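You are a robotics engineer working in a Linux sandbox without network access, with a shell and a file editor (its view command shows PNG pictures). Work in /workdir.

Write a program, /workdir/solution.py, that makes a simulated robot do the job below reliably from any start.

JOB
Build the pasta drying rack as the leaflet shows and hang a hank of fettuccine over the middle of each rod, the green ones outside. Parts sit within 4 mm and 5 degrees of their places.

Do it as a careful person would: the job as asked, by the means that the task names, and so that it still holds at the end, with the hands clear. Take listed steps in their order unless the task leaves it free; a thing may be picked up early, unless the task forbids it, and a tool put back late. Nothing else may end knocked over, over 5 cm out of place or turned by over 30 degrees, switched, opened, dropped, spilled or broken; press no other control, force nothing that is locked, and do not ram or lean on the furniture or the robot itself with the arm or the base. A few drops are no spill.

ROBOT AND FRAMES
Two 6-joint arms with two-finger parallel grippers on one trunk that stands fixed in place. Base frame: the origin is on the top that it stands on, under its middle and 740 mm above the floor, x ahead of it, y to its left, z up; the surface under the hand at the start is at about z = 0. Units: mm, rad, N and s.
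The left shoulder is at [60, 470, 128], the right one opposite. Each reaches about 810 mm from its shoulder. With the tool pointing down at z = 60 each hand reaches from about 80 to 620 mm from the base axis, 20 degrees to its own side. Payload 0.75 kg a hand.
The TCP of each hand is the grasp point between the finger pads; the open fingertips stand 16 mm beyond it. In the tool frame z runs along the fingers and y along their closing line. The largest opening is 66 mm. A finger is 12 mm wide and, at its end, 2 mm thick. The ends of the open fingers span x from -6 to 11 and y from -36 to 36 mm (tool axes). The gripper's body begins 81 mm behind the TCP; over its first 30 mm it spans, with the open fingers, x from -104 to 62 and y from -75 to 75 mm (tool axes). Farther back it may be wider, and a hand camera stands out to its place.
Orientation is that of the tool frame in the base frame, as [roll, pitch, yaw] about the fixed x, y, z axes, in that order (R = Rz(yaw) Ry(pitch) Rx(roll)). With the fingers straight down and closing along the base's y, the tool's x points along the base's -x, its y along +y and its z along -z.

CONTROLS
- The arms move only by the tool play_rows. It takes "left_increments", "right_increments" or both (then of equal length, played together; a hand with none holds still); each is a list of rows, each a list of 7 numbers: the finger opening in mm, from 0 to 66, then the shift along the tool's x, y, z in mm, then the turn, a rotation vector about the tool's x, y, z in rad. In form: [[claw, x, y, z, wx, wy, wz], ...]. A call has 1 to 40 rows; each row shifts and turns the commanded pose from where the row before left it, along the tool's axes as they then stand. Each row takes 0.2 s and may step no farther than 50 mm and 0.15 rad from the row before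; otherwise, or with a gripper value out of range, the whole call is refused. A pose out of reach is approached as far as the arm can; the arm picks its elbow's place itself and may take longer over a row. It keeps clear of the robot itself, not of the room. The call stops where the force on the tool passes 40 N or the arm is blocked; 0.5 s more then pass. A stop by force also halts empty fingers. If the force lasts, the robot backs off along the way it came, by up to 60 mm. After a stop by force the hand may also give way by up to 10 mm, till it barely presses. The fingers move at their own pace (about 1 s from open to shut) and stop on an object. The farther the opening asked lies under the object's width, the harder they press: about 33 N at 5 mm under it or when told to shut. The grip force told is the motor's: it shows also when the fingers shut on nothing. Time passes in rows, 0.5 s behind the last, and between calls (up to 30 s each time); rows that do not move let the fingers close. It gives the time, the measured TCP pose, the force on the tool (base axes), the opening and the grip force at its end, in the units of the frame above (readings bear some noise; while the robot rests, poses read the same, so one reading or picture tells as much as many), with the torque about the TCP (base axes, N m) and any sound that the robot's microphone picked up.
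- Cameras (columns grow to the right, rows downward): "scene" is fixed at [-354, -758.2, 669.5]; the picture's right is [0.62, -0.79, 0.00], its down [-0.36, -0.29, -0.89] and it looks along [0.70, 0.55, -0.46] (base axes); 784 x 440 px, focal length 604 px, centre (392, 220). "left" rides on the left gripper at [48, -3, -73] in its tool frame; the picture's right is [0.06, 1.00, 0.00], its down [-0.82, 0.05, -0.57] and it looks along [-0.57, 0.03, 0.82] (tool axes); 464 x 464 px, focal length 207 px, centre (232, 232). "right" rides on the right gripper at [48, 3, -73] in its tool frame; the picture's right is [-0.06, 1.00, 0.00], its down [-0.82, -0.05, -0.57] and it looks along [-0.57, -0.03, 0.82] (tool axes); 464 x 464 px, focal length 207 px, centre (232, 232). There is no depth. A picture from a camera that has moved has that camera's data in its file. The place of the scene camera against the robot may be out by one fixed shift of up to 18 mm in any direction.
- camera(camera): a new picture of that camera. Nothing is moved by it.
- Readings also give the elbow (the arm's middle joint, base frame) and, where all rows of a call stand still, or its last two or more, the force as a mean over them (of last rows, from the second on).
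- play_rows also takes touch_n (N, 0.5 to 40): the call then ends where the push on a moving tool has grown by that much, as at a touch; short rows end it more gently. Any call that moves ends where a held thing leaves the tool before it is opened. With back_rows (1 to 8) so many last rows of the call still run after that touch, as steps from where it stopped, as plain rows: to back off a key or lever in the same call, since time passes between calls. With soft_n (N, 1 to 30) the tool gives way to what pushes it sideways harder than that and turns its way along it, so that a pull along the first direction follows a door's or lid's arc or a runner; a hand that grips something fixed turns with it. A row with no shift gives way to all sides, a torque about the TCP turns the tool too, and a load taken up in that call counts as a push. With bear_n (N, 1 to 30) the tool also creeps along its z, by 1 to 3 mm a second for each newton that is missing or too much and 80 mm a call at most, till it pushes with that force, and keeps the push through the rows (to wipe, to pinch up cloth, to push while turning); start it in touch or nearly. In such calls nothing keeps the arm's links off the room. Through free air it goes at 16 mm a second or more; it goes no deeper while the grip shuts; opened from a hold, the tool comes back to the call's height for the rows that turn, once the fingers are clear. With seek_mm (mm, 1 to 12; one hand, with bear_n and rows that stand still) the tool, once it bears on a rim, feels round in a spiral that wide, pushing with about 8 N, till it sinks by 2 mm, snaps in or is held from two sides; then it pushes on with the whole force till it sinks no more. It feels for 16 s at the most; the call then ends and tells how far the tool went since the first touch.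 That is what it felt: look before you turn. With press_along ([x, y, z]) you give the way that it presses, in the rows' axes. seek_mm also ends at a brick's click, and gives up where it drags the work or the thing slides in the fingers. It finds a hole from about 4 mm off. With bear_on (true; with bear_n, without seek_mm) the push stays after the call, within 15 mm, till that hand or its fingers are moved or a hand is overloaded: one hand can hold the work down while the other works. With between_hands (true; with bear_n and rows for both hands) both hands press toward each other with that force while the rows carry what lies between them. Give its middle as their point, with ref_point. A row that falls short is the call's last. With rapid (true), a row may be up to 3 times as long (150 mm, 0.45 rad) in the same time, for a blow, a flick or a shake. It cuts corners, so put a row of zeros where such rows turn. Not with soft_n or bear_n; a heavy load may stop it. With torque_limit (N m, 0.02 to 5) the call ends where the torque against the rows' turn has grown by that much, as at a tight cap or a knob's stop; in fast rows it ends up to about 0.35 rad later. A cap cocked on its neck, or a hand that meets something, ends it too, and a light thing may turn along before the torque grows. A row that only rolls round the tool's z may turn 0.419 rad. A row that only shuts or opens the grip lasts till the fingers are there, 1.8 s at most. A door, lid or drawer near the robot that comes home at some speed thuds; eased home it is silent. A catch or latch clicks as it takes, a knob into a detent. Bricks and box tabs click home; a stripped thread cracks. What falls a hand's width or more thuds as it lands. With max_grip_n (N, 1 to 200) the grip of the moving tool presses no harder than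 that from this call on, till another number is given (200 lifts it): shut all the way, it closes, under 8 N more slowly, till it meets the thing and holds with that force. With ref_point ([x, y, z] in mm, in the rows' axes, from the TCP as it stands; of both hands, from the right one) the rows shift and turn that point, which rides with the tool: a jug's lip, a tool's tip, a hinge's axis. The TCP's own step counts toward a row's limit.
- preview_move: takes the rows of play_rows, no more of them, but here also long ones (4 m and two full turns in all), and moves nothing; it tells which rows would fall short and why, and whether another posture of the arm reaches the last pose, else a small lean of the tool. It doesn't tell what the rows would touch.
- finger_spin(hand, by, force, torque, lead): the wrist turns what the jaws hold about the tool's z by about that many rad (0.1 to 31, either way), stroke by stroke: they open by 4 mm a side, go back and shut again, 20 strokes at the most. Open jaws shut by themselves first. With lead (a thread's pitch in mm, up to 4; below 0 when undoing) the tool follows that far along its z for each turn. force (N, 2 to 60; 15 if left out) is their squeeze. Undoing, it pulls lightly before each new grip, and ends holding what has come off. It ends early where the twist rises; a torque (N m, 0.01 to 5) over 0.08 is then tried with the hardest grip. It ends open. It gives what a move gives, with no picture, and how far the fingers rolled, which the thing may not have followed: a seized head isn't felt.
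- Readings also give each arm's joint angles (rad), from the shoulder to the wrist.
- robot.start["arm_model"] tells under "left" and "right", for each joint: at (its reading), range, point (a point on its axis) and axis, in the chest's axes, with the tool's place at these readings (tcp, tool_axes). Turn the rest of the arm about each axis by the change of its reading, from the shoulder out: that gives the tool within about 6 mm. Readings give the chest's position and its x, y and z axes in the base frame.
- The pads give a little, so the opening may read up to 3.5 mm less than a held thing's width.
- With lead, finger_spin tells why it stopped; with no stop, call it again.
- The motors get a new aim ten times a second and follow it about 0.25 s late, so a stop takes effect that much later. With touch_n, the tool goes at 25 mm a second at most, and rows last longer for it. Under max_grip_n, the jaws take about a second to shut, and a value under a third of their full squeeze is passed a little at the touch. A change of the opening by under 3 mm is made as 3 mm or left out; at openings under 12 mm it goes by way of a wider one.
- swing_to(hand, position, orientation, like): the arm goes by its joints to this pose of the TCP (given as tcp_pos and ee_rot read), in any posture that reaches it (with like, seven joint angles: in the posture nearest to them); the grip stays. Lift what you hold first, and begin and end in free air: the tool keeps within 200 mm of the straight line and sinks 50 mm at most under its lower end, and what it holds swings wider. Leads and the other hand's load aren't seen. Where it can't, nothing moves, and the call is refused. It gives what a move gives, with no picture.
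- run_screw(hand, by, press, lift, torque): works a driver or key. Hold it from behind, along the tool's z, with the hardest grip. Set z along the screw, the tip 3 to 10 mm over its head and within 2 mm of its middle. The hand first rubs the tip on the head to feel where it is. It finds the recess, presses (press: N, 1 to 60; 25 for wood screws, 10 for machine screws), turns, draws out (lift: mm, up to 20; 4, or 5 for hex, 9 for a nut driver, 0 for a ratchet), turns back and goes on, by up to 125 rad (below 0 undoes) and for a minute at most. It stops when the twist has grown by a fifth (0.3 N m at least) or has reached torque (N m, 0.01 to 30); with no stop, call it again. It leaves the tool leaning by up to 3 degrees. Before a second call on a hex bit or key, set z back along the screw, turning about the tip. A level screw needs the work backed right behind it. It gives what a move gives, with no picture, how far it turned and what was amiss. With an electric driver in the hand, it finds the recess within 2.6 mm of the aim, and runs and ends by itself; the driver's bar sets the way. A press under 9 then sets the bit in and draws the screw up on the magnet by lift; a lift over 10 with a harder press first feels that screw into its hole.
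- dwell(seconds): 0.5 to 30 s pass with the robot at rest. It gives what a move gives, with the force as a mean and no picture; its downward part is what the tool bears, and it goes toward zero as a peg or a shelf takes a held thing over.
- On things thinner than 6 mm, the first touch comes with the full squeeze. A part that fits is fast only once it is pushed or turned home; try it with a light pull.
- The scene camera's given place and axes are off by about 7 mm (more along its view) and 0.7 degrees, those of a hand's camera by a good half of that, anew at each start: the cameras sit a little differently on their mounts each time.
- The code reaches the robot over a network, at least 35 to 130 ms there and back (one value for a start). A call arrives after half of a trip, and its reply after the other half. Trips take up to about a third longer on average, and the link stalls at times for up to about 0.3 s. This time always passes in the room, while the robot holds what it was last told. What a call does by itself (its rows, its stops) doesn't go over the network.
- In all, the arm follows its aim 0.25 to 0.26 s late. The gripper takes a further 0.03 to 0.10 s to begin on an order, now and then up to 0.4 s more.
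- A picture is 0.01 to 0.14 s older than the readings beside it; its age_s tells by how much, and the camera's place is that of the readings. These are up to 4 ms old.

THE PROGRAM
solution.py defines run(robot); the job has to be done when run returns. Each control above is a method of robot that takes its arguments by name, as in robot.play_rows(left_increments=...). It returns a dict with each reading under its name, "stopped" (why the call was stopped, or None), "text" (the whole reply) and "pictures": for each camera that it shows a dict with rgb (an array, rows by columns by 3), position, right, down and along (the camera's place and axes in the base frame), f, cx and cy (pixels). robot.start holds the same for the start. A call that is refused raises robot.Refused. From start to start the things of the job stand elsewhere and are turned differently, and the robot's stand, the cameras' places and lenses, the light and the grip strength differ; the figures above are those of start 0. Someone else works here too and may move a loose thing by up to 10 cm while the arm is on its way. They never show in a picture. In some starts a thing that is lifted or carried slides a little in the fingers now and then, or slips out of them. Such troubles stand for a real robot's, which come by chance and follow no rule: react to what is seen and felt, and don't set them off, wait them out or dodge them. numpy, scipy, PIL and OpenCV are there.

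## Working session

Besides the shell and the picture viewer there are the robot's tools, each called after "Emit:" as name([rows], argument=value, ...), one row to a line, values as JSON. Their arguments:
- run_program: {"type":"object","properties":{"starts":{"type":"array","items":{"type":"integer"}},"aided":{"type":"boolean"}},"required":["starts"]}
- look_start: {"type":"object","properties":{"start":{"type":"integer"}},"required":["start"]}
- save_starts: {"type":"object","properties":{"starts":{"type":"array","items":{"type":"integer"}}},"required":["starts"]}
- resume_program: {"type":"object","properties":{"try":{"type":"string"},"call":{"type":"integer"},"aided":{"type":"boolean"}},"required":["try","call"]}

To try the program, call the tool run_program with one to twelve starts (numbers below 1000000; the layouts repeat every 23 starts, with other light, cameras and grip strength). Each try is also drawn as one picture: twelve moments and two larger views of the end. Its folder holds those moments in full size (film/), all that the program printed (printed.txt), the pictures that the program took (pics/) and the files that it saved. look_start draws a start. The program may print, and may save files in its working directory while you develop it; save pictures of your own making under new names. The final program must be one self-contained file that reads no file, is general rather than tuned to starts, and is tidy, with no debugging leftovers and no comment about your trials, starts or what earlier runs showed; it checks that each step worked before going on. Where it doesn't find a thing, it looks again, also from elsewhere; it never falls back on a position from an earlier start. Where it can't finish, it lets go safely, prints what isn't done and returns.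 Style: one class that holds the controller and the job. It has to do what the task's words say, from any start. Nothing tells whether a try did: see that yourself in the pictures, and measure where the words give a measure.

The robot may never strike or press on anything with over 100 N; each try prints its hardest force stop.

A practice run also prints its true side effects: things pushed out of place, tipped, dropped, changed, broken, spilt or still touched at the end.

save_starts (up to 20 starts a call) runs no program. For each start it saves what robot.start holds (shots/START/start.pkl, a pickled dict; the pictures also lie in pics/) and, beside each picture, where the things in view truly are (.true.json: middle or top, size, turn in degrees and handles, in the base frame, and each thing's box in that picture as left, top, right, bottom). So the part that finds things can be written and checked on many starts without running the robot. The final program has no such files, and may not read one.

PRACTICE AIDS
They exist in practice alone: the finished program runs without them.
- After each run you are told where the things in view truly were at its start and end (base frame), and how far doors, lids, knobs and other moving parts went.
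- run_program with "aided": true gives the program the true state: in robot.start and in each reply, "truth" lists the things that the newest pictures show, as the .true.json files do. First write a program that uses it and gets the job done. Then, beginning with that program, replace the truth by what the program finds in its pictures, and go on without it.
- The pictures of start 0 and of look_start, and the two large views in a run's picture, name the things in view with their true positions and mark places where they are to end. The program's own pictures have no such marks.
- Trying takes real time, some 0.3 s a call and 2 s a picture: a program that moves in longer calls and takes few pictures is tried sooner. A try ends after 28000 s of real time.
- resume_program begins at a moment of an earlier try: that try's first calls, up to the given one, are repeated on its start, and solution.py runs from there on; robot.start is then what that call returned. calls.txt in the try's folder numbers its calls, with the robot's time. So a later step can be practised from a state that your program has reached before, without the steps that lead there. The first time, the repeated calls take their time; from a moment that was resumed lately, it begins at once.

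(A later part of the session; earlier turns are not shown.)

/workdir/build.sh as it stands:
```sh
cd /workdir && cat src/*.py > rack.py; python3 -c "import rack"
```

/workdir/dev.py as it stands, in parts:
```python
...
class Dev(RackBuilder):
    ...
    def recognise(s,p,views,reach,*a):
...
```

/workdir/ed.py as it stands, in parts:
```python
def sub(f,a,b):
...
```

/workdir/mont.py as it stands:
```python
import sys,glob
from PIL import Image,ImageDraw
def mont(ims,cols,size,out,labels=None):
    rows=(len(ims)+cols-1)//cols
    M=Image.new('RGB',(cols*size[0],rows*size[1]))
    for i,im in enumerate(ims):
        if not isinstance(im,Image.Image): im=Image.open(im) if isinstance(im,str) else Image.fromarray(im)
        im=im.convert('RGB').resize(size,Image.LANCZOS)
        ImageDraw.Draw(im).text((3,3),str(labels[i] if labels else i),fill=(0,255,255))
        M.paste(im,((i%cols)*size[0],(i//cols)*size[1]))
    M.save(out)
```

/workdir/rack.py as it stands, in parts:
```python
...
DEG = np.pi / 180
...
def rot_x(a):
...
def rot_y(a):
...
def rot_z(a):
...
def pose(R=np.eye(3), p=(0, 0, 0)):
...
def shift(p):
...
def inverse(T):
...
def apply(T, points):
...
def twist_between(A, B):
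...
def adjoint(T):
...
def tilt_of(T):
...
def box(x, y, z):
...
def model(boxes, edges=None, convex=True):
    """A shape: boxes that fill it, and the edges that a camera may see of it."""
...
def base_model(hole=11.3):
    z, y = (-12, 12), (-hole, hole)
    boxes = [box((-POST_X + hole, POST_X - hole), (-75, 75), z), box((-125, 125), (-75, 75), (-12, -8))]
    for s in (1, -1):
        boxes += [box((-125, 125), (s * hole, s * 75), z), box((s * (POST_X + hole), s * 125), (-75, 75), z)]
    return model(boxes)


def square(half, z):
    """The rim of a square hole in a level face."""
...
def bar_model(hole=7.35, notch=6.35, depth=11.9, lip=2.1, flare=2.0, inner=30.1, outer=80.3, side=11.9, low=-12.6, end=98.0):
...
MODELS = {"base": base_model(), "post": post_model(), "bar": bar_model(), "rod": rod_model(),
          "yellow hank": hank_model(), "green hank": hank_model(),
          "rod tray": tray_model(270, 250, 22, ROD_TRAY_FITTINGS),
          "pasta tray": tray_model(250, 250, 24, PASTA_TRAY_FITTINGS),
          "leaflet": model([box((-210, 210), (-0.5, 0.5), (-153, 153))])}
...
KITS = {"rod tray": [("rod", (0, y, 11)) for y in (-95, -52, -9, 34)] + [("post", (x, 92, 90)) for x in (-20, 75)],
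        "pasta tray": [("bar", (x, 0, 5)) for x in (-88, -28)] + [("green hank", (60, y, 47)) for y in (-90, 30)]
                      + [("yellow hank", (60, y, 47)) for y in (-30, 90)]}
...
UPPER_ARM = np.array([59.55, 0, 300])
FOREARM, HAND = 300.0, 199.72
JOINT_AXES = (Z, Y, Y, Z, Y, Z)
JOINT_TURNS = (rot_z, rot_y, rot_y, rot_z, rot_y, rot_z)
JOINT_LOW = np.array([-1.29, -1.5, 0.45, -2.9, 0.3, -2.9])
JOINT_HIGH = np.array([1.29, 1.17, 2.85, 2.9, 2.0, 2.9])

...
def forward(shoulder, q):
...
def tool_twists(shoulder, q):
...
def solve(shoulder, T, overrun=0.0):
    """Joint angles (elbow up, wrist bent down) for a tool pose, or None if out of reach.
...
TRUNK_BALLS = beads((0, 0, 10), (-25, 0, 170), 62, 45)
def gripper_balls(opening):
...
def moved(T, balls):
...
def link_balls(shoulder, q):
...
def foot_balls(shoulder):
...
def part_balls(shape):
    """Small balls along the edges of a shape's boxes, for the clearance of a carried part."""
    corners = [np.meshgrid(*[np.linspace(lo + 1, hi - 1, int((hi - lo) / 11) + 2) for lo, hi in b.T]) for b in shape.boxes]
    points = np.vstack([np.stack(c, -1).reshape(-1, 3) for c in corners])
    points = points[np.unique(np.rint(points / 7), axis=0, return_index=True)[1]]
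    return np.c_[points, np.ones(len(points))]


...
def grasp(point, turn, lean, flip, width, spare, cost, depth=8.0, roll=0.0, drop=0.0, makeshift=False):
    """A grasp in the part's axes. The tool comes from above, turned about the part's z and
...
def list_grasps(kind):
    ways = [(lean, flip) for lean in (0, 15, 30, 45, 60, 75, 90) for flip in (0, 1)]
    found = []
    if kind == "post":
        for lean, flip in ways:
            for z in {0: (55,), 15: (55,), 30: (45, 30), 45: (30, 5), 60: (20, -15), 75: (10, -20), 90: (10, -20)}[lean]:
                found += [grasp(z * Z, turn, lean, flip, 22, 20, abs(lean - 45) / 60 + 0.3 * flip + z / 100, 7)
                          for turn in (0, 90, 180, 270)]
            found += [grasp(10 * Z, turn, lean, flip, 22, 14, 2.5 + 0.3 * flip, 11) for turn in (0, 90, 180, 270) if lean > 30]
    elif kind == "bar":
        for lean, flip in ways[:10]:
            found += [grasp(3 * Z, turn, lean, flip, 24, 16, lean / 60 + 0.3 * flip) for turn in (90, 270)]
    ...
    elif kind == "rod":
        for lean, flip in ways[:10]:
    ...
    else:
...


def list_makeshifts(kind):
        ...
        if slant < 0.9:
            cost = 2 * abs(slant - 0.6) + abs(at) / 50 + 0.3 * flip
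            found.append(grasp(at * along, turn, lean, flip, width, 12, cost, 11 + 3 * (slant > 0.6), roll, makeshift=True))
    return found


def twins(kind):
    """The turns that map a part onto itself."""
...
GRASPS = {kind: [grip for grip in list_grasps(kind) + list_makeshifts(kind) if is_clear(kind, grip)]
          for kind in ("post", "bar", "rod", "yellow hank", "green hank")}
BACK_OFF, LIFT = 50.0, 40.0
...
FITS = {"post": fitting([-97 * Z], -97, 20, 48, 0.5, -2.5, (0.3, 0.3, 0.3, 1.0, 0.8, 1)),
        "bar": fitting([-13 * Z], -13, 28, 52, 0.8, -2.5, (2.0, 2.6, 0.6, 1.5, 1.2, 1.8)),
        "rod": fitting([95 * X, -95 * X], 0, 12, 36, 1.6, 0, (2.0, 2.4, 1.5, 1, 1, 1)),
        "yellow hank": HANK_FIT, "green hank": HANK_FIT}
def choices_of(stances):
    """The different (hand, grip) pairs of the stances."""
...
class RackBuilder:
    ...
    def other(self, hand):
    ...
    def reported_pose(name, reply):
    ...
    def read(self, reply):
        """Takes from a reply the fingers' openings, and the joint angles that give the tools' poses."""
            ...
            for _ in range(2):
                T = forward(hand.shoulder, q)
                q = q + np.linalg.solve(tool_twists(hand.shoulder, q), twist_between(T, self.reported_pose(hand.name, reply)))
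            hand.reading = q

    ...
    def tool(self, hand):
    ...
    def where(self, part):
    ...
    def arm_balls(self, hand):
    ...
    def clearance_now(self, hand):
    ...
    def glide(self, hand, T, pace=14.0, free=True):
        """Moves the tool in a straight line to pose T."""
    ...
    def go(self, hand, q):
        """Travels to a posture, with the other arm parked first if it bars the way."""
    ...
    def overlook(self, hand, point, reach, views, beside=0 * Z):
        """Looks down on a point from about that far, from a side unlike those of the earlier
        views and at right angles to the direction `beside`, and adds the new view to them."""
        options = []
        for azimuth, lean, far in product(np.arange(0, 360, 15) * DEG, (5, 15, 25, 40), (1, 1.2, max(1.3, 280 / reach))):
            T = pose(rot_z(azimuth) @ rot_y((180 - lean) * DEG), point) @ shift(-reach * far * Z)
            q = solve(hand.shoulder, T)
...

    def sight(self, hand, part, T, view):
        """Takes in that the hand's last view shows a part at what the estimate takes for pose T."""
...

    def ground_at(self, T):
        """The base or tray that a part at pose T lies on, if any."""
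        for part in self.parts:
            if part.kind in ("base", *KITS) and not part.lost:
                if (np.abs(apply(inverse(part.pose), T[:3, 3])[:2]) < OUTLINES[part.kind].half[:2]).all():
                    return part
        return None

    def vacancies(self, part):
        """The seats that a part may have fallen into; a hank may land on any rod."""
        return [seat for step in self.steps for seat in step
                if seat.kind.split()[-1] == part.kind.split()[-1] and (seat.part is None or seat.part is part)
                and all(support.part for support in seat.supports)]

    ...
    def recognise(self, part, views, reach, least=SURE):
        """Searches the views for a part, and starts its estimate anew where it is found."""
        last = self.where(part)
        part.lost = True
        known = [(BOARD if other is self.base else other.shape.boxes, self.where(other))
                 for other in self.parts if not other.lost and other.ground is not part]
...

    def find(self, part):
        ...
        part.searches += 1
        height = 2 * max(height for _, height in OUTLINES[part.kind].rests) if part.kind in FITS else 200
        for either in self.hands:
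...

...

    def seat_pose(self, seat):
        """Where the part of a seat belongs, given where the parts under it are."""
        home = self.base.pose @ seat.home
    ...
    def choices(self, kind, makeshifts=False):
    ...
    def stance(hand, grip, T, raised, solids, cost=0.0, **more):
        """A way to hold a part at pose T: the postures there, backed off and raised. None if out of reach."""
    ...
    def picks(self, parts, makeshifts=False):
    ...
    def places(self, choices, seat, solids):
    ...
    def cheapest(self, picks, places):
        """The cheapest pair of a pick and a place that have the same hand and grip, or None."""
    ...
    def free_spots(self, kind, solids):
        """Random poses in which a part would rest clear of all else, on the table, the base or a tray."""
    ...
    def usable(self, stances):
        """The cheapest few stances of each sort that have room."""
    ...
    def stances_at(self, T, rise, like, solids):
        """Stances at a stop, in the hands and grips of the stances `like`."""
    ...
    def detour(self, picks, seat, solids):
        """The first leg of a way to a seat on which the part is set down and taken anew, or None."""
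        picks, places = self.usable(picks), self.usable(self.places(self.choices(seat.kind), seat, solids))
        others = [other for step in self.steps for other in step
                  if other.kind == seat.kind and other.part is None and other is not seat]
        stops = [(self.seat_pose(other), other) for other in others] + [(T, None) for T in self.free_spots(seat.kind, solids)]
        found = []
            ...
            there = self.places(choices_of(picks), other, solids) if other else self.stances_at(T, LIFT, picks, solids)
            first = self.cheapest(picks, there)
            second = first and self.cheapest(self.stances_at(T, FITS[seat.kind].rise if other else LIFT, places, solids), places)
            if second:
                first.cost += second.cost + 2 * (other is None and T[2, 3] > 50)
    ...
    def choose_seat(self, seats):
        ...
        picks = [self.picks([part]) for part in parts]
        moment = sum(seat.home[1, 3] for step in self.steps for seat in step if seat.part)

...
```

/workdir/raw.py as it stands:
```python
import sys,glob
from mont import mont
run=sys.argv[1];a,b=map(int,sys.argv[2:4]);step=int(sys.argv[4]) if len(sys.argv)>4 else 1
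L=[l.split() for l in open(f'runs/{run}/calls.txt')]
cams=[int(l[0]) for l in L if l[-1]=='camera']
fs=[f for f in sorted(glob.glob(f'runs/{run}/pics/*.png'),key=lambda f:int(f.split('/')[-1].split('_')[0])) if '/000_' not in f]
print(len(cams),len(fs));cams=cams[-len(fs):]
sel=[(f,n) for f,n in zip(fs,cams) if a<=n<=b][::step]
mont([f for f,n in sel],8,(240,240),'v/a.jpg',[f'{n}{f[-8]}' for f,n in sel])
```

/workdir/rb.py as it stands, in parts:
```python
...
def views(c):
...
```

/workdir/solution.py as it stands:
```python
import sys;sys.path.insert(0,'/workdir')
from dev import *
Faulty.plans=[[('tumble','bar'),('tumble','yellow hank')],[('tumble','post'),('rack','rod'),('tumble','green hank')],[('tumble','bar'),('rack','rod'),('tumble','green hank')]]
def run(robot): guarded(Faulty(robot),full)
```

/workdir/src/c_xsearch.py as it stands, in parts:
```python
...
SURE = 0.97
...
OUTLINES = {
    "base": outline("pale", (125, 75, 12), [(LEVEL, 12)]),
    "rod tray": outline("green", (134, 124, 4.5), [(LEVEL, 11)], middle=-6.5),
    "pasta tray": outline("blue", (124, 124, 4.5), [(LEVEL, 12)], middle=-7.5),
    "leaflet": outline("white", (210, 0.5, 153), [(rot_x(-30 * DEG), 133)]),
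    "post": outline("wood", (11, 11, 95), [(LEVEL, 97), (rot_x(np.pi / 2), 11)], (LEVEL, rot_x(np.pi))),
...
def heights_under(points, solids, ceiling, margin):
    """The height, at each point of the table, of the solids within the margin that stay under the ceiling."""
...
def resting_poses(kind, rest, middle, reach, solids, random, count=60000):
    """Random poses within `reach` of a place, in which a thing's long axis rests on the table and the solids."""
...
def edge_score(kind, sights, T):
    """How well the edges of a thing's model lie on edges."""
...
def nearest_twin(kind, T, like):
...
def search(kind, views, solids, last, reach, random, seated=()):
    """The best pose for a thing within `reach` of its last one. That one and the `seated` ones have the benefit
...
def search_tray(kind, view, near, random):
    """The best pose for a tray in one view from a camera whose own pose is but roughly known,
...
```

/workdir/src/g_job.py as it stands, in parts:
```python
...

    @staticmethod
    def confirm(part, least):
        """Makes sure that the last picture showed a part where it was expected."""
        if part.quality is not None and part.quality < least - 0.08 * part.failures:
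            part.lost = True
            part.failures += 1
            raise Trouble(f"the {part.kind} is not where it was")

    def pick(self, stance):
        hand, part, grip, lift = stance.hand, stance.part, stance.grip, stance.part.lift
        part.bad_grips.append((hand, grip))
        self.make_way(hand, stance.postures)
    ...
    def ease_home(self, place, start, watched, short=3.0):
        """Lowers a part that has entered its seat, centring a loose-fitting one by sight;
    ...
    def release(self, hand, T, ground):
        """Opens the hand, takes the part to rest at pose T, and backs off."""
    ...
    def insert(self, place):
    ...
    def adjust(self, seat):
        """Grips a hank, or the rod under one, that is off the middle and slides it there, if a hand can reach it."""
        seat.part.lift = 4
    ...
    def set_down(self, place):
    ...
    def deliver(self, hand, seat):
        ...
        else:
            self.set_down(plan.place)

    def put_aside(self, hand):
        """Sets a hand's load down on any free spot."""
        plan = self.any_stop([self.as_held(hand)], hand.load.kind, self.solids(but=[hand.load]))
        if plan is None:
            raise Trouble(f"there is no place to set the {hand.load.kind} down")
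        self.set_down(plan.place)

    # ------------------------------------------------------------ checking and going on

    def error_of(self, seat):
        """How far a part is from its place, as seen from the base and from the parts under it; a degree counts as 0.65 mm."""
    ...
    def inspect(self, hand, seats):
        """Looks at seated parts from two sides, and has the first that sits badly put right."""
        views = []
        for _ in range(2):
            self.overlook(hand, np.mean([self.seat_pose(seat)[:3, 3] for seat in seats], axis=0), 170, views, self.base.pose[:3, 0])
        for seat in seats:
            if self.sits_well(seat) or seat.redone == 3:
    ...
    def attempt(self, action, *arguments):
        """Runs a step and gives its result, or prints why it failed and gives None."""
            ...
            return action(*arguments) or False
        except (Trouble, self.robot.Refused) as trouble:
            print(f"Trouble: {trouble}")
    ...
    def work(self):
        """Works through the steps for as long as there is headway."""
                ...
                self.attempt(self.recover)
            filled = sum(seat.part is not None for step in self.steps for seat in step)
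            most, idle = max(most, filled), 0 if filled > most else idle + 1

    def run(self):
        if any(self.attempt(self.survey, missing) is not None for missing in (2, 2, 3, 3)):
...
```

```bash
cd /workdir && awk '$1>=465 && $1<=545' runs/034_start161/log.txt | cut -c1-200; python3 raw.py 034_start161 470 535 1
```

```text
465   look l ba92/31 ro98/18 ro90/29 ro98/41 ro97/33 ba90/48 po94/25 ye97/23 ye100/26
465 END [-0.5 -0.4  0.5 -0.7  0.7  1.2] (350,-100,144 y-15 t1)
468   look r ba91/19 ro65/40 ro83/59 ro81/115 ro82/78 ba84/113 ba79/122 po92/27 po61/26 ye94/30 ye90/16
470   look r ba87/43 le98/69 ro81/60 ro83/56 ro77/90 ro70/70 ba83/87 ba86/83 po78/24 ye96/37 ye100/25
470 INSPECT [ 1.3 -0.7  0.2  0.2  0.1  0.3] [ 0.8 -1.1  0.5  0.   0.1  0.1] [ 0.8 -0.6  0.5 -0.4  0.2  0.2] [ 0.7 -1.1  0.9 -0.1  0.3  0.3] [ 0.1 -0.8  0.1 -0.6  0.3  0.6] [ 0.9 -0.  -0.6 -0.4 -0.2 -2
470 PICK green hank r w22 l1 c0.4+0.0 at [ 347. -437.   59.] t 867.6 cpu 228
472   look r le100/19 pa93/61 gr94/59 gr90/42
474   look r le100/12 pa99/46 gr93/42 gr88/48
478   look r le100/17 pa88/56 gr91/56 gr*82/57
478 held 20.8 [0.1 1.8 2.  2.9 0.3 0.4]
479 TUMBLE 67 (373,-402,76 y28 t70)
479 FAULT ('tumble', 'green hank')
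481 INSERT r w22 l3 c1.1+0.4 at [ 338. -148.  144.] swing [18.  0.]
483 TROUBLE the green hank has shifted in the fingers
486 SETDOWN r w22 l78 c0.4+0.0 at [ 483. -423.   55.] (483,-423,55 y-103 t0)
488 TROUBLE the green hank has shifted in the fingers
491 SETDOWN r w22 l78 c0.4+0.0 at [ 485. -281.   55.] (485,-281,55 y-91 t0)
493 TROUBLE the green hank has shifted in the fingers
496 SETDOWN r w22 l78 c0.4+0.0 at [ 466. -505.   55.] (466,-505,55 y-128 t0)
498   look r ba74/26 le100/34 ro76/14 ba69/25 po89/52 gr*39/61
498      truth egg fettuccine hank [358.0, -103.0, 143.0] 164.0 1
498      truth drying rod [340.0, -149.0, 189.0] -16.0 47
498      truth spinach fettuccine hank [510.0, -468.0, 172.0] -136.0 116
498      truth basket [420.0, -855.0, 20.0] -90.0 0
499   at [ 225.5 -307.1  -76.8] miss [ 1.5 -0.8 -0.1] F [-0.  1.  3.]
500   at [ 227.2 -306.5  -84.9] miss [ 0.3  0.5 -0.2] F [ 2. -2.  2.]
501   at [ 227.1 -306.3  -89.9] miss [0.1 0.3 0.8] F [ 1. -1.  2.]
504   look r le80/47 ro76/27 ro89/12 ba90/17 po71/47 gr31/85
504      truth spinach fettuccine hank [495.0, -418.0, 25.0] 56.0 90
504 PICK green hank r w22 l0 c0.4+0.0 at [ 466. -505.   55.] t 952.2 cpu 250
506   look r le100/20 pa100/36 gr4/56
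506 TROUBLE the green hank is not where it was
507 FIND green hank (466,-505,55 y-128 t0)
510   look r le64/95 pa100/47
512   look r le89/50 pa98/48
514   look r le94/138 pa100/68 gr85/24
514   recognise green hank 130 True 1.25/0.85 (493,-413,26 y21 t90)
516   look r le100/14 pa100/67 ro74/19 ro76/40 ro84/22 ba75/38 po87/39 gr73/53 ye100/22
518   look r le100/47 pa96/48 gr86/16 gr81/51
518   recognise green hank 15 True 1.22/0.72 (493,-412,23 y-81 t89)
518 found (493,-412,22 y-87 t87)
518 PICK green hank r w22 l3 c1.4+1.3 at [ 493. -412.   22.] t 1002.2 cpu 278
520   look r le98/31 pa98/37 gr77/76
522   look r le100/18 pa99/18 gr70/85
528   look r le95/17 pa93/27 gr*80/73
528      truth leaflet [620.0, -462.0, 133.0] -89.0 0
528 held 21.8 [-2.1 -0.8  1.5 -0.8 -0.4 -0.3]
528 SETDOWN r w22 l90 c0.7+0.4 at [ 497. -245.   55.] (497,-245,55 y70 t0)
530   look r le100/15 ro86/17 ro63/23 ba93/22 po90/93 gr*83/81 ye92/35 ye96/37
530      truth spinach fettuccine hank [496.0, -253.0, 90.0] -110.0 3
531   at [182.4 -45.3 -77.1] miss [-0.3  1.7 -0.4] F [-6.  0.  4.]
532   at [184.3 -43.7 -80.5] miss [ 1.3 -0.2  4.1] F [-7. -1.  8.]
533   at [184.8 -43.6 -85.9] miss [ 1.4 -0.6  4.7] F [-5.  1. 10.]
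536   look r ba96/41 le96/36 ro82/18 po83/69 gr93/74 ye98/36 ye95/24
536      truth spinach fettuccine hank [216.0, -455.0, 59.0] -97.0 0
536      truth spinach fettuccine hank [498.0, -251.0, 55.0] -110.0 0
536      truth pasta tray [312.0, -406.0, 12.0] -96.0 0
536 PICK green hank r w22 l13 c1.3+0.0 at [ 497. -242.   61.] t 1046.0 cpu 283
538   look r ba89/66 le89/16 pa0/28 ro82/12 gr65/66
540   look r ba91/63 pa2/20 gr82/56
545   look r ba91/67 le91/14 pa0/16 gr*84/54
545 held 21.1 [ 0.9  0.4  2.5  0.7 -1.5  0.5]
545 INSERT r w22 l14 c1.7+0.5 at [ 336. -146.  146.] swing [18.  0.]
249 249
```

View /workdir/v/a.jpg

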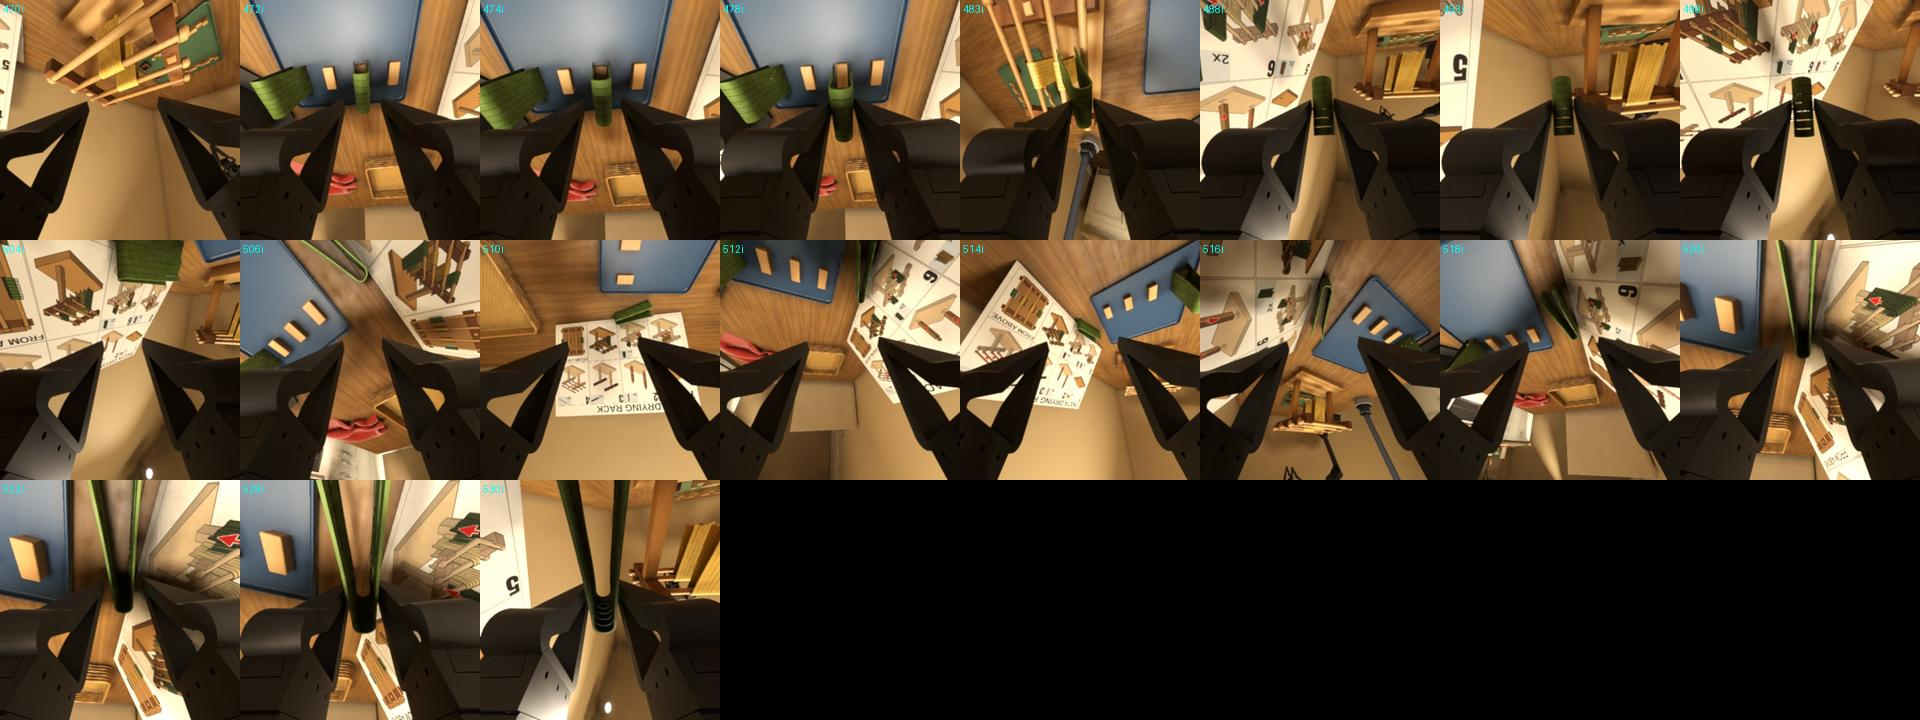

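```bash
cd /workdir && cp -r src src_034 && sh build.sh && awk 'length>120{print FILENAME":"FNR": "length}' src/*.py | wc -l; awk 'length>120{print FILENAME":"FNR": "$0}' src/*.py; python3 -m pyflakes rack.py 2>&1 | head; python3 - <<'E'
import ast,re,collections
s=open('rack.py').read();t=ast.parse(s)
words=collections.Counter(re.findall(r'[A-Za-z_]\w*',s))
names=set()
for n in ast.walk(t):
    if isinstance(n,(ast.FunctionDef,ast.ClassDef)): names.add(n.name)
    if isinstance(n,ast.Name): names.add(n.id)
    if isinstance(n,ast.Attribute) and isinstance(n.ctx,ast.Store): names.add(n.attr)
    if isinstance(n,ast.keyword) and n.arg: names.add(n.arg)
    if isinstance(n,ast.arg): names.add(n.arg)
print([n for n in names if words[n]==1])
loads={n.attr for n in ast.walk(t) if isinstance(n,ast.Attribute) and isinstance(n.ctx,ast.Load)}
for n in ast.walk(t):
    if isinstance(n,ast.Call) and getattr(n.func,'id','')=='Record':
        print([k.arg for k in n.keywords if k.arg and k.arg not in loads],end=' ')
print([n.attr for n in ast.walk(t) if isinstance(n,ast.Attribute) and isinstance(n.ctx,ast.Store) and n.attr not in loads])
for f in ast.walk(t):
    if isinstance(f,ast.FunctionDef):
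        L={n.id for n in ast.walk(f) if isinstance(n,ast.Name) and isinstance(n.ctx,ast.Load)}
        S={n.id for n in ast.walk(f) if isinstance(n,ast.Name) and isinstance(n.ctx,ast.Store)}|{a.arg for a in f.args.args}
        u=S-L-{'_'}
        if u: print(f.name,u)
E
```

```text
43
src/a_geom.py:167: def bar_model(hole=7.35, notch=6.35, depth=11.9, lip=2.1, flare=2.0, inner=30.1, outer=80.3, side=11.9, low=-12.6, end=98.0):
src/b_arm.py:17:     for turn, axis, angle, link in zip(JOINT_TURNS, JOINT_AXES, q, (0 * Z, UPPER_ARM, 0 * Z, FOREARM * Z, 0 * Z, HAND * Z)):
src/b_arm.py:117:     corners = [np.meshgrid(*[np.linspace(lo + 1, hi - 1, int((hi - lo) / 11) + 2) for lo, hi in b.T]) for b in shape.boxes]
src/b_arm.py:155:             for z in {0: (55,), 15: (55,), 30: (45, 30), 45: (30, 5), 60: (20, -15), 75: (10, -20), 90: (10, -20)}[lean]:
src/b_arm.py:158:             found += [grasp(10 * Z, turn, lean, flip, 22, 14, 2.5 + 0.3 * flip, 11) for turn in (0, 90, 180, 270) if lean > 30]
src/b_arm.py:167:             found += [grasp(x * X, turn, lean, flip, 12, 16, 12 + lean / 60 + 0.3 * flip, 6) for turn in (0, 180) for x in (-54, 54)]
src/b_arm.py:189:             found.append(grasp(at * along, turn, lean, flip, width, 12, cost, 11 + 3 * (slant > 0.6), roll, makeshift=True))
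src/b_arm.py:222:                   slack=np.diag(np.square(np.multiply(slack, [1, 1, 1, DEG, DEG, DEG]))), grip=grip, swings=np.array(swings) * DEG)
src/c_xsearch.py:40:     "bar": outline("red", (12, 98, 13), [(LEVEL, 13), (rot_x(np.pi / 2), 98)], [rot_y(a * np.pi / 2) for a in range(4)]),
src/c_xsearch.py:166:     under = np.vstack([heights_under(at[some, None, :2] + axis[some, None, :2] * stations[:, None], solids, ceiling, half.min() / 2)
src/c_xsearch.py:173:     poses[:, :3, :3] = Rotation.from_rotvec(np.cross(axis, Z) * np.arctan(slope)[:, None]).as_matrix() @ poses[:, :3, :3]
src/c_xsearch.py:289:         likely += sorted((T @ shift(by * X) for by in range(-60, 61, 4)), key=lambda U: -edge_score(kind, upright, U))[:3]
src/d_core.py:117:                 q = q + np.linalg.solve(tool_twists(hand.shoulder, q), twist_between(T, self.reported_pose(hand.name, reply)))
src/d_core.py:219:         shape = model([box((0, 1), (0, 1), (0, 1))], [(e, [Z, -Z], False) for e in np.vstack([ends, ends * [1, -1, 1]])])
src/d_core.py:244:             J, down = adjoint(inverse(part.pose) @ shift(8 * Z)), np.r_[self.tool(part.holder)[2, :3] * [1, 0, 1], 0 * Z]
src/d_core.py:266:             if again and again.quality - 0.006 * again.surprise > max(fit.quality + (0.07 if part.holder else 0.14), 0.62):
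src/d_core.py:332:         robot = np.vstack([TRUNK_BALLS, foot_balls(self.other(hand).shoulder) if alone else self.arm_balls(self.other(hand))])
src/d_core.py:365:             straight_up, drawn_out = (solve(hand.shoulder, shift(400 * by * way) @ T) for way in (Z, T[:3, 2] * [-1, -1, 0]))
src/d_core.py:429:             hand.rest = hand.rest + np.linalg.solve(twists, miss * np.repeat([0.45 if way_length > 0.15 else 0.75, 0.2], 3))
src/d_core.py:484:         return np.vstack([np.vstack([link_balls(hand.shoulder, q), moved(forward(hand.shoulder, q), gripper_balls(opening))])
src/e_find.py:8:         for azimuth, lean, far in product(np.arange(0, 360, 15) * DEG, (5, 15, 25, 40), (1, 1.2, max(1.3, 280 / reach))):
src/e_find.py:67:         found = search(part.kind, views, known, last, reach, self.random, list(map(self.seat_pose, self.vacancies(part))))
src/e_find.py:100:         if self.recognise(part, views, 60 + 70 * part.searches, SURE - 0.07 * (part.kind in FITS)) and part.kind in FITS:
src/e_find.py:122:             found = max((search_tray(kind, views[-1], place, self.random) for kind in kinds), key=lambda fit: fit.merit + fit.kit)
src/e_find.py:131:         kit = [self.add_part(kind, tray.pose @ shift(at), spread(tray.pose, 1.5, 0.5, 0.7, 1), tray) for kind, at in KITS[tray.kind]]
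src/e_find.py:135:         if sum(not self.recognise(part, views[1:], 0) for part in kit) > missing or not self.recognise(tray, views[1:], 0):
src/e_find.py:148:                 found = search("base", views[-3:], known, self.base.pose if self.base else shift(place), 200, self.random)
src/e_find.py:151:                     T = max((found.pose @ twin for twin in twins("base")), key=lambda U: U[:3, 0] @ self.base.pose[:3, 0])
src/f_plan.py:80:         pairs = [Record(pick=pick, place=place, cost=pick.cost + place.cost + 0.3 * (1 - place.pose[2, :3] @ pick.pose[2, :3]))
src/f_plan.py:94:         rests = [(turn @ twin[:3, :3], height) for turn, height in OUTLINES[kind].rests for twin in twins(kind) if not tilt_of(twin)]
src/f_plan.py:97:             T = pose(rot_z(self.random.uniform(0, 2 * np.pi)) @ turn, [*self.random.uniform((130, -520), (500, 420)), height])
src/f_plan.py:102:                 if not ground or (np.abs(apply(inverse(ground.pose), there[:, :3])[:, :2]) < OUTLINES[ground.kind].half[:2]).all():
src/f_plan.py:116:         return [s for hand, grip in choices_of(like) if (s := self.stance(hand, grip, T, shift(rise * Z) @ T, solids, seat=None))]
src/f_plan.py:123:         stops = [(self.seat_pose(other), other) for other in others] + [(T, None) for T in self.free_spots(seat.kind, solids)]
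src/f_plan.py:128:             second = first and self.cheapest(self.stances_at(T, FITS[seat.kind].rise if other else LIFT, places, solids), places)
src/f_plan.py:146:         strays = [part for part in loose if part.ground is self.base or (not part.ground and self.usable(self.picks([part], True)))]
src/g_job.py:38:         plan = self.cheapest(picks, self.places(self.choices(seat.kind), seat, solids)) or self.detour(picks, seat, solids)
src/g_job.py:171:             if enter(place, watched, attempt) and self.ease_home(place, fit.depth - 7, watched, 7 if rod and attempt else 3):
src/g_job.py:228:         plan = self.cheapest([held], self.places([(hand, held.grip)], seat, solids)) or self.detour([held], seat, solids)
src/g_job.py:246:         """How far a part is from its place, as seen from the base and from the parts under it; a degree counts as 0.65 mm."""
src/g_job.py:254:         return any(other.part and support is seat for step in self.steps for other in step for support in other.supports)
src/g_job.py:263:             self.overlook(hand, np.mean([self.seat_pose(seat)[:3, 3] for seat in seats], axis=0), 170, views, self.base.pose[:3, 0])
src/g_job.py:293:         lost = [part for part in self.parts if part.lost and part.searches < 4 and (not loaded or part is self.base or part.seat)]
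python3.13: No module named pyflakes
['enumerate', 'dict', 'tuple', 'interpolation', 'max_grip_n', 'Exception', 'run', 'borderMode', 'seconds', 'vars', 'bool', 'RackBuilder', '__init__', 'slice']
[] [] [] [] [] [] [] [] [] [] [] [] [] [] [] [] [] [] [] [] []
base_model {'y'}
```

```bash
cd /workdir && cat ed.py && cat > /tmp/tidy.py <<'E'
import sys;sys.path.insert(0,'/workdir')
from ed import *
XS='src/c_xsearch.py'
sub('a','''    z, y = (-12, 12), (-hole, hole)
''','''    z = (-12, 12)
''')
sub('a','''def bar_model(hole=7.35, notch=6.35, depth=11.9, lip=2.1, flare=2.0, inner=30.1, outer=80.3, side=11.9, low=-12.6, end=98.0):
''','''def bar_model(hole=7.35, notch=6.35, depth=11.9, lip=2.1, flare=2.0, inner=30.1, outer=80.3,
              side=11.9, low=-12.6, end=98.0):
''')
sub('b','''JOINT_TURNS = (rot_z, rot_y, rot_y, rot_z, rot_y, rot_z)
''','''JOINT_TURNS = (rot_z, rot_y, rot_y, rot_z, rot_y, rot_z)
LINKS = (0 * Z, UPPER_ARM, 0 * Z, FOREARM * Z, 0 * Z, HAND * Z)
''')
sub('b','zip(JOINT_TURNS, JOINT_AXES, q, (0 * Z, UPPER_ARM, 0 * Z, FOREARM * Z, 0 * Z, HAND * Z))','zip(JOINT_TURNS, JOINT_AXES, q, LINKS)')
sub('b','''    corners = [np.meshgrid(*[np.linspace(lo + 1, hi - 1, int((hi - lo) / 11) + 2) for lo, hi in b.T]) for b in shape.boxes]
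    points = np.vstack([np.stack(c, -1).reshape(-1, 3) for c in corners])
''','''    grids = [np.meshgrid(*[np.linspace(lo + 1, hi - 1, int((hi - lo) / 11) + 2) for lo, hi in b.T])
             for b in shape.boxes]
    points = np.vstack([np.stack(grid, -1).reshape(-1, 3) for grid in grids])
''')
sub('b','"""Small balls along the edges of a shape\'s boxes, for','"""Small balls all over a shape\'s boxes, for')
sub('b','''        for lean, flip in ways:
            for z in {0: (55,), 15: (55,), 30: (45, 30), 45: (30, 5), 60: (20, -15), 75: (10, -20), 90: (10, -20)}[lean]:
                found += [grasp(z * Z, turn, lean, flip, 22, 20, abs(lean - 45) / 60 + 0.3 * flip + z / 100, 7)
                          for turn in (0, 90, 180, 270)]
            found += [grasp(10 * Z, turn, lean, flip, 22, 14, 2.5 + 0.3 * flip, 11) for turn in (0, 90, 180, 270) if lean > 30]
''','''        heights = {0: (55,), 15: (55,), 30: (45, 30), 45: (30, 5), 60: (20, -15), 75: (10, -20), 90: (10, -20)}
        for lean, flip in ways:
            found += [grasp(z * Z, turn, lean, flip, 22, 20, abs(lean - 45) / 60 + 0.3 * flip + z / 100, 7)
                      for z in heights[lean] for turn in (0, 90, 180, 270)]
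            found += [grasp(10 * Z, turn, lean, flip, 22, 14, 2.5 + 0.3 * flip, 11)
                      for turn in (0, 90, 180, 270) if lean > 30]
''')
sub('b','''12 + lean / 60 + 0.3 * flip, 6) for turn in (0, 180) for x in (-54, 54)]''','''12 + lean / 60 + 0.3 * flip, 6)
                      for turn in (0, 180) for x in (-54, 54)]''')
sub('b','''            cost = 2 * abs(slant - 0.6) + abs(at) / 50 + 0.3 * flip
            found.append(grasp(at * along, turn, lean, flip, width, 12, cost, 11 + 3 * (slant > 0.6), roll, makeshift=True))
''','''            cost, depth = 2 * abs(slant - 0.6) + abs(at) / 50 + 0.3 * flip, 14 if slant > 0.6 else 11
            found.append(grasp(at * along, turn, lean, flip, width, 12, cost, depth, roll, makeshift=True))
''')
sub('b','''                  slack=np.diag(np.square(np.multiply(slack, [1, 1, 1, DEG, DEG, DEG]))), grip=grip, swings=np.array(swings) * DEG)''',
'''                  slack=np.diag(np.square(np.multiply(slack, [1, 1, 1, DEG, DEG, DEG]))), grip=grip,
                  swings=np.array(swings) * DEG)''')
sub(XS,'''(rot_x(np.pi / 2), 98)], [rot_y(a * np.pi / 2) for a in range(4)]),''','''(rot_x(np.pi / 2), 98)],
                   [rot_y(a * np.pi / 2) for a in range(4)]),''')
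sub(XS,'''    under = np.vstack([heights_under(at[some, None, :2] + axis[some, None, :2] * stations[:, None], solids, ceiling, half.min() / 2)
                       for ceiling, some in zip((10, 45, 250), np.split(np.arange(count), 3))])
''','''    spine = at[:, None, :2] + axis[:, None, :2] * stations[:, None]
    under = np.vstack([heights_under(some, solids, ceiling, half.min() / 2)
                       for ceiling, some in zip((10, 45, 250), np.split(spine, 3))])
''')
sub(XS,'''    poses[:, :3, :3] = Rotation.from_rotvec(np.cross(axis, Z) * np.arctan(slope)[:, None]).as_matrix() @ poses[:, :3, :3]
''','''    tilts = Rotation.from_rotvec(np.cross(axis, Z) * np.arctan(slope)[:, None]).as_matrix()
    poses[:, :3, :3] = tilts @ poses[:, :3, :3]
''')
sub(XS,'''        likely += sorted((T @ shift(by * X) for by in range(-60, 61, 4)), key=lambda U: -edge_score(kind, upright, U))[:3]
''','''        along_seat = [T @ shift(by * X) for by in range(-60, 61, 4)]
        likely += sorted(along_seat, key=lambda U: -edge_score(kind, upright, U))[:3]
''')
sub('d','''                T = forward(hand.shoulder, q)
                q = q + np.linalg.solve(tool_twists(hand.shoulder, q), twist_between(T, self.reported_pose(hand.name, reply)))
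''','''                miss = twist_between(forward(hand.shoulder, q), self.reported_pose(hand.name, reply))
                q = q + np.linalg.solve(tool_twists(hand.shoulder, q), miss)
''')
sub('d','''        shape = model([box((0, 1), (0, 1), (0, 1))], [(e, [Z, -Z], False) for e in np.vstack([ends, ends * [1, -1, 1]])])
''','''        edges = [(edge, [Z, -Z], False) for edge in np.vstack([ends, ends * [1, -1, 1]])]
        shape = model([box((0, 1), (0, 1), (0, 1))], edges)
''')
sub('d','''            J, down = adjoint(inverse(part.pose) @ shift(8 * Z)), np.r_[self.tool(part.holder)[2, :3] * [1, 0, 1], 0 * Z]
''','''            J = adjoint(inverse(part.pose) @ shift(8 * Z))
            down = np.r_[self.tool(part.holder)[2, :3] * [1, 0, 1], 0 * Z]
''')
sub('d','''            if again and again.quality - 0.006 * again.surprise > max(fit.quality + (0.07 if part.holder else 0.14), 0.62):
''','''            to_beat = max(fit.quality + (0.07 if part.holder else 0.14), 0.62)
            if again and again.quality - 0.006 * again.surprise > to_beat:
''')
sub('d','''        robot = np.vstack([TRUNK_BALLS, foot_balls(self.other(hand).shoulder) if alone else self.arm_balls(self.other(hand))])
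''','''        other = self.other(hand)
        robot = np.vstack([TRUNK_BALLS, foot_balls(other.shoulder) if alone else self.arm_balls(other)])
''')
sub('d','''            straight_up, drawn_out = (solve(hand.shoulder, shift(400 * by * way) @ T) for way in (Z, T[:3, 2] * [-1, -1, 0]))
''','''            straight_up, drawn_out = (solve(hand.shoulder, shift(400 * by * way) @ T)
                                      for way in (Z, T[:3, 2] * [-1, -1, 0]))
''')
sub('d','''            hand.rest = hand.rest + np.linalg.solve(twists, miss * np.repeat([0.45 if way_length > 0.15 else 0.75, 0.2], 3))
''','''            gains = np.repeat([0.45 if way_length > 0.15 else 0.75, 0.2], 3)
            hand.rest = hand.rest + np.linalg.solve(twists, gains * miss)
''')
sub('d','''        return np.vstack([np.vstack([link_balls(hand.shoulder, q), moved(forward(hand.shoulder, q), gripper_balls(opening))])
                          for q in postures])
''','''        grippers = [moved(forward(hand.shoulder, q), gripper_balls(opening)) for q in postures]
        return np.vstack(grippers + [link_balls(hand.shoulder, q) for q in postures])
''')
sub('e','''        options = []
        for azimuth, lean, far in product(np.arange(0, 360, 15) * DEG, (5, 15, 25, 40), (1, 1.2, max(1.3, 280 / reach))):
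''','''        options, ranges = [], (1, 1.2, max(1.3, 280 / reach))
        for azimuth, lean, far in product(np.arange(0, 360, 15) * DEG, (5, 15, 25, 40), ranges):
''')
sub('e','''        found = search(part.kind, views, known, last, reach, self.random, list(map(self.seat_pose, self.vacancies(part))))
''','''        seated = [self.seat_pose(seat) for seat in self.vacancies(part)]
        found = search(part.kind, views, known, last, reach, self.random, seated)
''')
sub('e','''        if self.recognise(part, views, 60 + 70 * part.searches, SURE - 0.07 * (part.kind in FITS)) and part.kind in FITS:
''','''        if self.recognise(part, views, 60 + 70 * part.searches, SURE - 0.07 * small) and small:
''')
sub('e','''        last = self.where(part)
        place = last[:3, 3]
''','''        last, small = self.where(part), part.kind in FITS
        place = last[:3, 3]
''')
sub('e','''OUTLINES[part.kind].rests) if part.kind in FITS else 200''','''OUTLINES[part.kind].rests) if small else 200''')
sub('e','''            found = max((search_tray(kind, views[-1], place, self.random) for kind in kinds), key=lambda fit: fit.merit + fit.kit)
''','''            fits = [search_tray(kind, views[-1], place, self.random) for kind in kinds]
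            found = max(fits, key=lambda fit: fit.merit + fit.kit)
''')
sub('e','''0.7, 1), tray) for kind, at in KITS[tray.kind]]''','''0.7, 1), tray)
               for kind, at in KITS[tray.kind]]''')
sub('e','''        if sum(not self.recognise(part, views[1:], 0) for part in kit) > missing or not self.recognise(tray, views[1:], 0):
''','''        unseen = sum(not self.recognise(part, views[1:], 0) for part in kit)
        if unseen > missing or not self.recognise(tray, views[1:], 0):
''')
sub('e','''                found = search("base", views[-3:], known, self.base.pose if self.base else shift(place), 200, self.random)
''','''                near = self.base.pose if self.base else shift(place)
                found = search("base", views[-3:], known, near, 200, self.random)
''')
sub('e','''                    T = max((found.pose @ twin for twin in twins("base")), key=lambda U: U[:3, 0] @ self.base.pose[:3, 0])
                    return self.sight(hand, self.base, T, views[-1])
''','''                    return self.sight(hand, self.base, nearest_twin("base", found.pose, self.base.pose), views[-1])
''')
sub('f','''        pairs = [Record(pick=pick, place=place, cost=pick.cost + place.cost + 0.3 * (1 - place.pose[2, :3] @ pick.pose[2, :3]))
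''','''        pairs = [Record(pick=pick, place=place,
                        cost=pick.cost + place.cost + 0.3 * (1 - place.pose[2, :3] @ pick.pose[2, :3]))
''')
sub('f','''for turn, height in OUTLINES[kind].rests for twin in twins(kind) if not tilt_of(twin)]''','''for turn, height in OUTLINES[kind].rests
                 for twin in twins(kind) if not tilt_of(twin)]''')
sub('f','''            T = pose(rot_z(self.random.uniform(0, 2 * np.pi)) @ turn, [*self.random.uniform((130, -520), (500, 420)), height])
''','''            yaw, x, y = self.random.uniform((0, 130, -520), (2 * np.pi, 500, 420))
            T = pose(rot_z(yaw) @ turn, (x, y, height))
''')
sub('f','''                if not ground or (np.abs(apply(inverse(ground.pose), there[:, :3])[:, :2]) < OUTLINES[ground.kind].half[:2]).all():
''','''                if not ground or self.lie_over(ground, there[:, :3]):
''')
sub('e','''    def ground_at(self, T):
        """The base or tray that a part at pose T lies on, if any."""
        for part in self.parts:
            if part.kind in ("base", *KITS) and not part.lost:
                if (np.abs(apply(inverse(part.pose), T[:3, 3])[:2]) < OUTLINES[part.kind].half[:2]).all():
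                    return part
        return None
''','''    @staticmethod
    def lie_over(ground, points):
        return (np.abs(apply(inverse(ground.pose), points)[..., :2]) < OUTLINES[ground.kind].half[:2]).all()

    def ground_at(self, T):
        """The base or tray that a part at pose T lies on, if any."""
        for part in self.parts:
            if part.kind in ("base", *KITS) and not part.lost and self.lie_over(part, T[:3, 3]):
                return part
        return None
''')
sub('f','''        return [s for hand, grip in choices_of(like) if (s := self.stance(hand, grip, T, shift(rise * Z) @ T, solids, seat=None))]
''','''        found = [self.stance(hand, grip, T, shift(rise * Z) @ T, solids, seat=None) for hand, grip in choices_of(like)]
        return list(filter(None, found))
''')
sub('f','''        stops = [(self.seat_pose(other), other) for other in others] + [(T, None) for T in self.free_spots(seat.kind, solids)]
''','''        stops = [(self.seat_pose(other), other) for other in others]
        stops += [(T, None) for T in self.free_spots(seat.kind, solids)]
''')
sub('f','''            first = self.cheapest(picks, there)
            second = first and self.cheapest(self.stances_at(T, FITS[seat.kind].rise if other else LIFT, places, solids), places)
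''','''            first, rise = self.cheapest(picks, there), FITS[seat.kind].rise if other else LIFT
            second = first and self.cheapest(self.stances_at(T, rise, places, solids), places)
''')
sub('f','''        strays = [part for part in loose if part.ground is self.base or (not part.ground and self.usable(self.picks([part], True)))]
''','''        strays = [part for part in loose
                  if part.ground is self.base or (not part.ground and self.usable(self.picks([part], makeshifts=True)))]
''')
sub('g','''        plan = self.cheapest(picks, self.places(self.choices(seat.kind), seat, solids)) or self.detour(picks, seat, solids)
''','''        places = self.places(self.choices(seat.kind), seat, solids)
        plan = self.cheapest(picks, places) or self.detour(picks, seat, solids)
''')
sub('g','''            if enter(place, watched, attempt) and self.ease_home(place, fit.depth - 7, watched, 7 if rod and attempt else 3):
''','''            short = 7 if rod and attempt else 3
            if enter(place, watched, attempt) and self.ease_home(place, fit.depth - 7, watched, short):
''')
sub('g','''        plan = self.cheapest([held], self.places([(hand, held.grip)], seat, solids)) or self.detour([held], seat, solids)
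''','''        places = self.places([(hand, held.grip)], seat, solids)
        plan = self.cheapest([held], places) or self.detour([held], seat, solids)
''')
sub('g','''        """How far a part is from its place, as seen from the base and from the parts under it; a degree counts as 0.65 mm."""
''','''        """How far a part is from its place, as seen from the base and from the parts under it.
        A degree counts as 0.65 mm."""
''')
sub('g','''        return any(other.part and support is seat for step in self.steps for other in step for support in other.supports)
''','''        return any(other.part and support is seat for other in self.seats() for support in other.supports)
''')
sub('g','''        views = []
        for _ in range(2):
            self.overlook(hand, np.mean([self.seat_pose(seat)[:3, 3] for seat in seats], axis=0), 170, views, self.base.pose[:3, 0])
''','''        views, middle = [], np.mean([self.seat_pose(seat)[:3, 3] for seat in seats], axis=0)
        for _ in range(2):
            self.overlook(hand, middle, 170, views, self.base.pose[:3, 0])
''')
sub('g','''        lost = [part for part in self.parts if part.lost and part.searches < 4 and (not loaded or part is self.base or part.seat)]
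''','''        lost = [part for part in self.parts
                if part.lost and part.searches < 4 and (not loaded or part is self.base or part.seat)]
''')
sub('f','''    def seat_pose(self, seat):
''','''    def seats(self):
        return [seat for step in self.steps for seat in step]

    def seat_pose(self, seat):
''')
sub('e','''        return [seat for step in self.steps for seat in step
                if''','''        return [seat for seat in self.seats()
                if''')
sub('f','''        others = [other for step in self.steps for other in step
                  if other.kind == seat.kind and other.part is None and other is not seat]
''','''        others = [other for other in self.seats() if other.kind == seat.kind and not other.part and other is not seat]
''')
sub('f','for step in self.steps for seat in step if seat.part)','for seat in self.seats() if seat.part)')
sub('g','filled = sum(seat.part is not None for step in self.steps for seat in step)','filled = sum(seat.part is not None for seat in self.seats())')
sub('g','''"""Grips a hank, or the rod under one, that is off the middle and slides it there, if a hand can reach it."""''','''"""Grips a seated part that is off its place and slides it there, if a hand can reach it."""''')
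s=open('src/g_job.py').read();i=s.index('    def run(self):')
open('src/g_job.py','w').write(s[:i]+'''    def free_hand(self, hand):
        """Has a hand set its load down safely, if it still holds one."""
        for action in (self.put_aside, self.put_aside, self.put_aside, self.let_down):
            if hand.load and self.attempt(action, hand) is None:
                self.attempt(self.recover)

    def report(self):
        """Prints what is not done, if anything."""
        left = [] if self.steps else ["the parts were not found, and nothing has been built"]
        for seat in self.seats():
            if seat.part is None:
                left.append(f"a {seat.kind} is not placed")
            elif seat.part.lost:
                left.append(f"a {seat.kind} is no longer seen in its place")
            elif self.error_of(seat) >= 4:
                left.append(f"a {seat.kind} is not quite in its place")
        print("Not done: " + "; ".join(left) + "." if left else "The rack is built and the pasta hangs on it.")

    def run(self):
        if any(self.attempt(self.survey, missing) is not None for missing in (2, 2, 3, 3)):
            self.work()
        for hand in self.hands:
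            self.free_hand(hand)
        for hand in self.hands:
            self.attempt(self.park, hand)
        self.report()
''')
sub('g','''        self.set_down(plan.place)

    # ------------------------------------------------------------ checking''','''        self.set_down(plan.place)

    def let_down(self, hand):
        """Lowers a load that has no free spot onto whatever lies under it, and lets go."""
        gap, T = self.clearance_now(hand), self.tool(hand)
        while (q := solve(hand.shoulder, shift(-3 * Z) @ T)) is not None and gap(q) > 0:
            T = shift(-3 * Z) @ T
        self.glide(hand, T, 10, free=False)
        self.release(hand, self.where(hand.load), None)

    # ------------------------------------------------------------ checking''')
sub('g','except (Trouble, self.robot.Refused) as trouble:','except (Trouble, self.robot.Refused, np.linalg.LinAlgError) as trouble:')
E
python3 /tmp/tidy.py && sh build.sh && awk 'length>120{print FILENAME":"FNR": "$0}' src/*.py; python3 - <<'E'
import importlib.util,sys,numpy as np,glob
open('/tmp/old_rack.py','w').write(''.join(open(f).read() for f in sorted(glob.glob('/workdir/src_034/*.py'))))
sys.path[:0]=['/tmp','/workdir'];import old_rack as o,rack as n
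for k in o.GRASPS:
    assert len(o.GRASPS[k])==len(n.GRASPS[k]) and all(np.allclose(a.tool,b.tool) and a.cost==b.cost and a.depth==b.depth for a,b in zip(o.GRASPS[k],n.GRASPS[k])),k
sol=[(o.MODELS['base'].boxes,o.shift((300,0,12)))]
a=o.resting_poses('rod',o.OUTLINES['rod'].rests[0],np.array([300,0,0.]),100,sol,np.random.default_rng(0));b=n.resting_poses('rod',o.OUTLINES['rod'].rests[0],np.array([300,0,0.]),100,sol,np.random.default_rng(0))
print(np.allclose(a,b))
E
cat solution_dev.py
```

```text
def sub(f,a,b):
    f=f if '/' in f or f.endswith('.py') else next(iter(__import__('glob').glob(f'src/{f}_*.py')))
    s=open(f).read();assert s.count(a)==1,(f,s.count(a),a);open(f,'w').write(s.replace(a,b))
def between(f,a,e,b):
    "replaces from the start of a to the start of e"
    f=f if '/' in f or f.endswith('.py') else next(iter(__import__('glob').glob(f'src/{f}_*.py')))
    s=open(f).read();i=s.index(a);j=s.index(e,i+1) if e else len(s);open(f,'w').write(s[:i]+b+s[j:])
True
import sys;sys.path.insert(0,'/workdir')
from dev import *
def run(robot): guarded(Dev(robot),full)
```

```bash
cd /workdir && cp solution_dev.py solution.py && df -h . | tail -1 && du -sh runs
```

```text
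/dev/vda        252G   14G   68G  17% /
12G	runs
```

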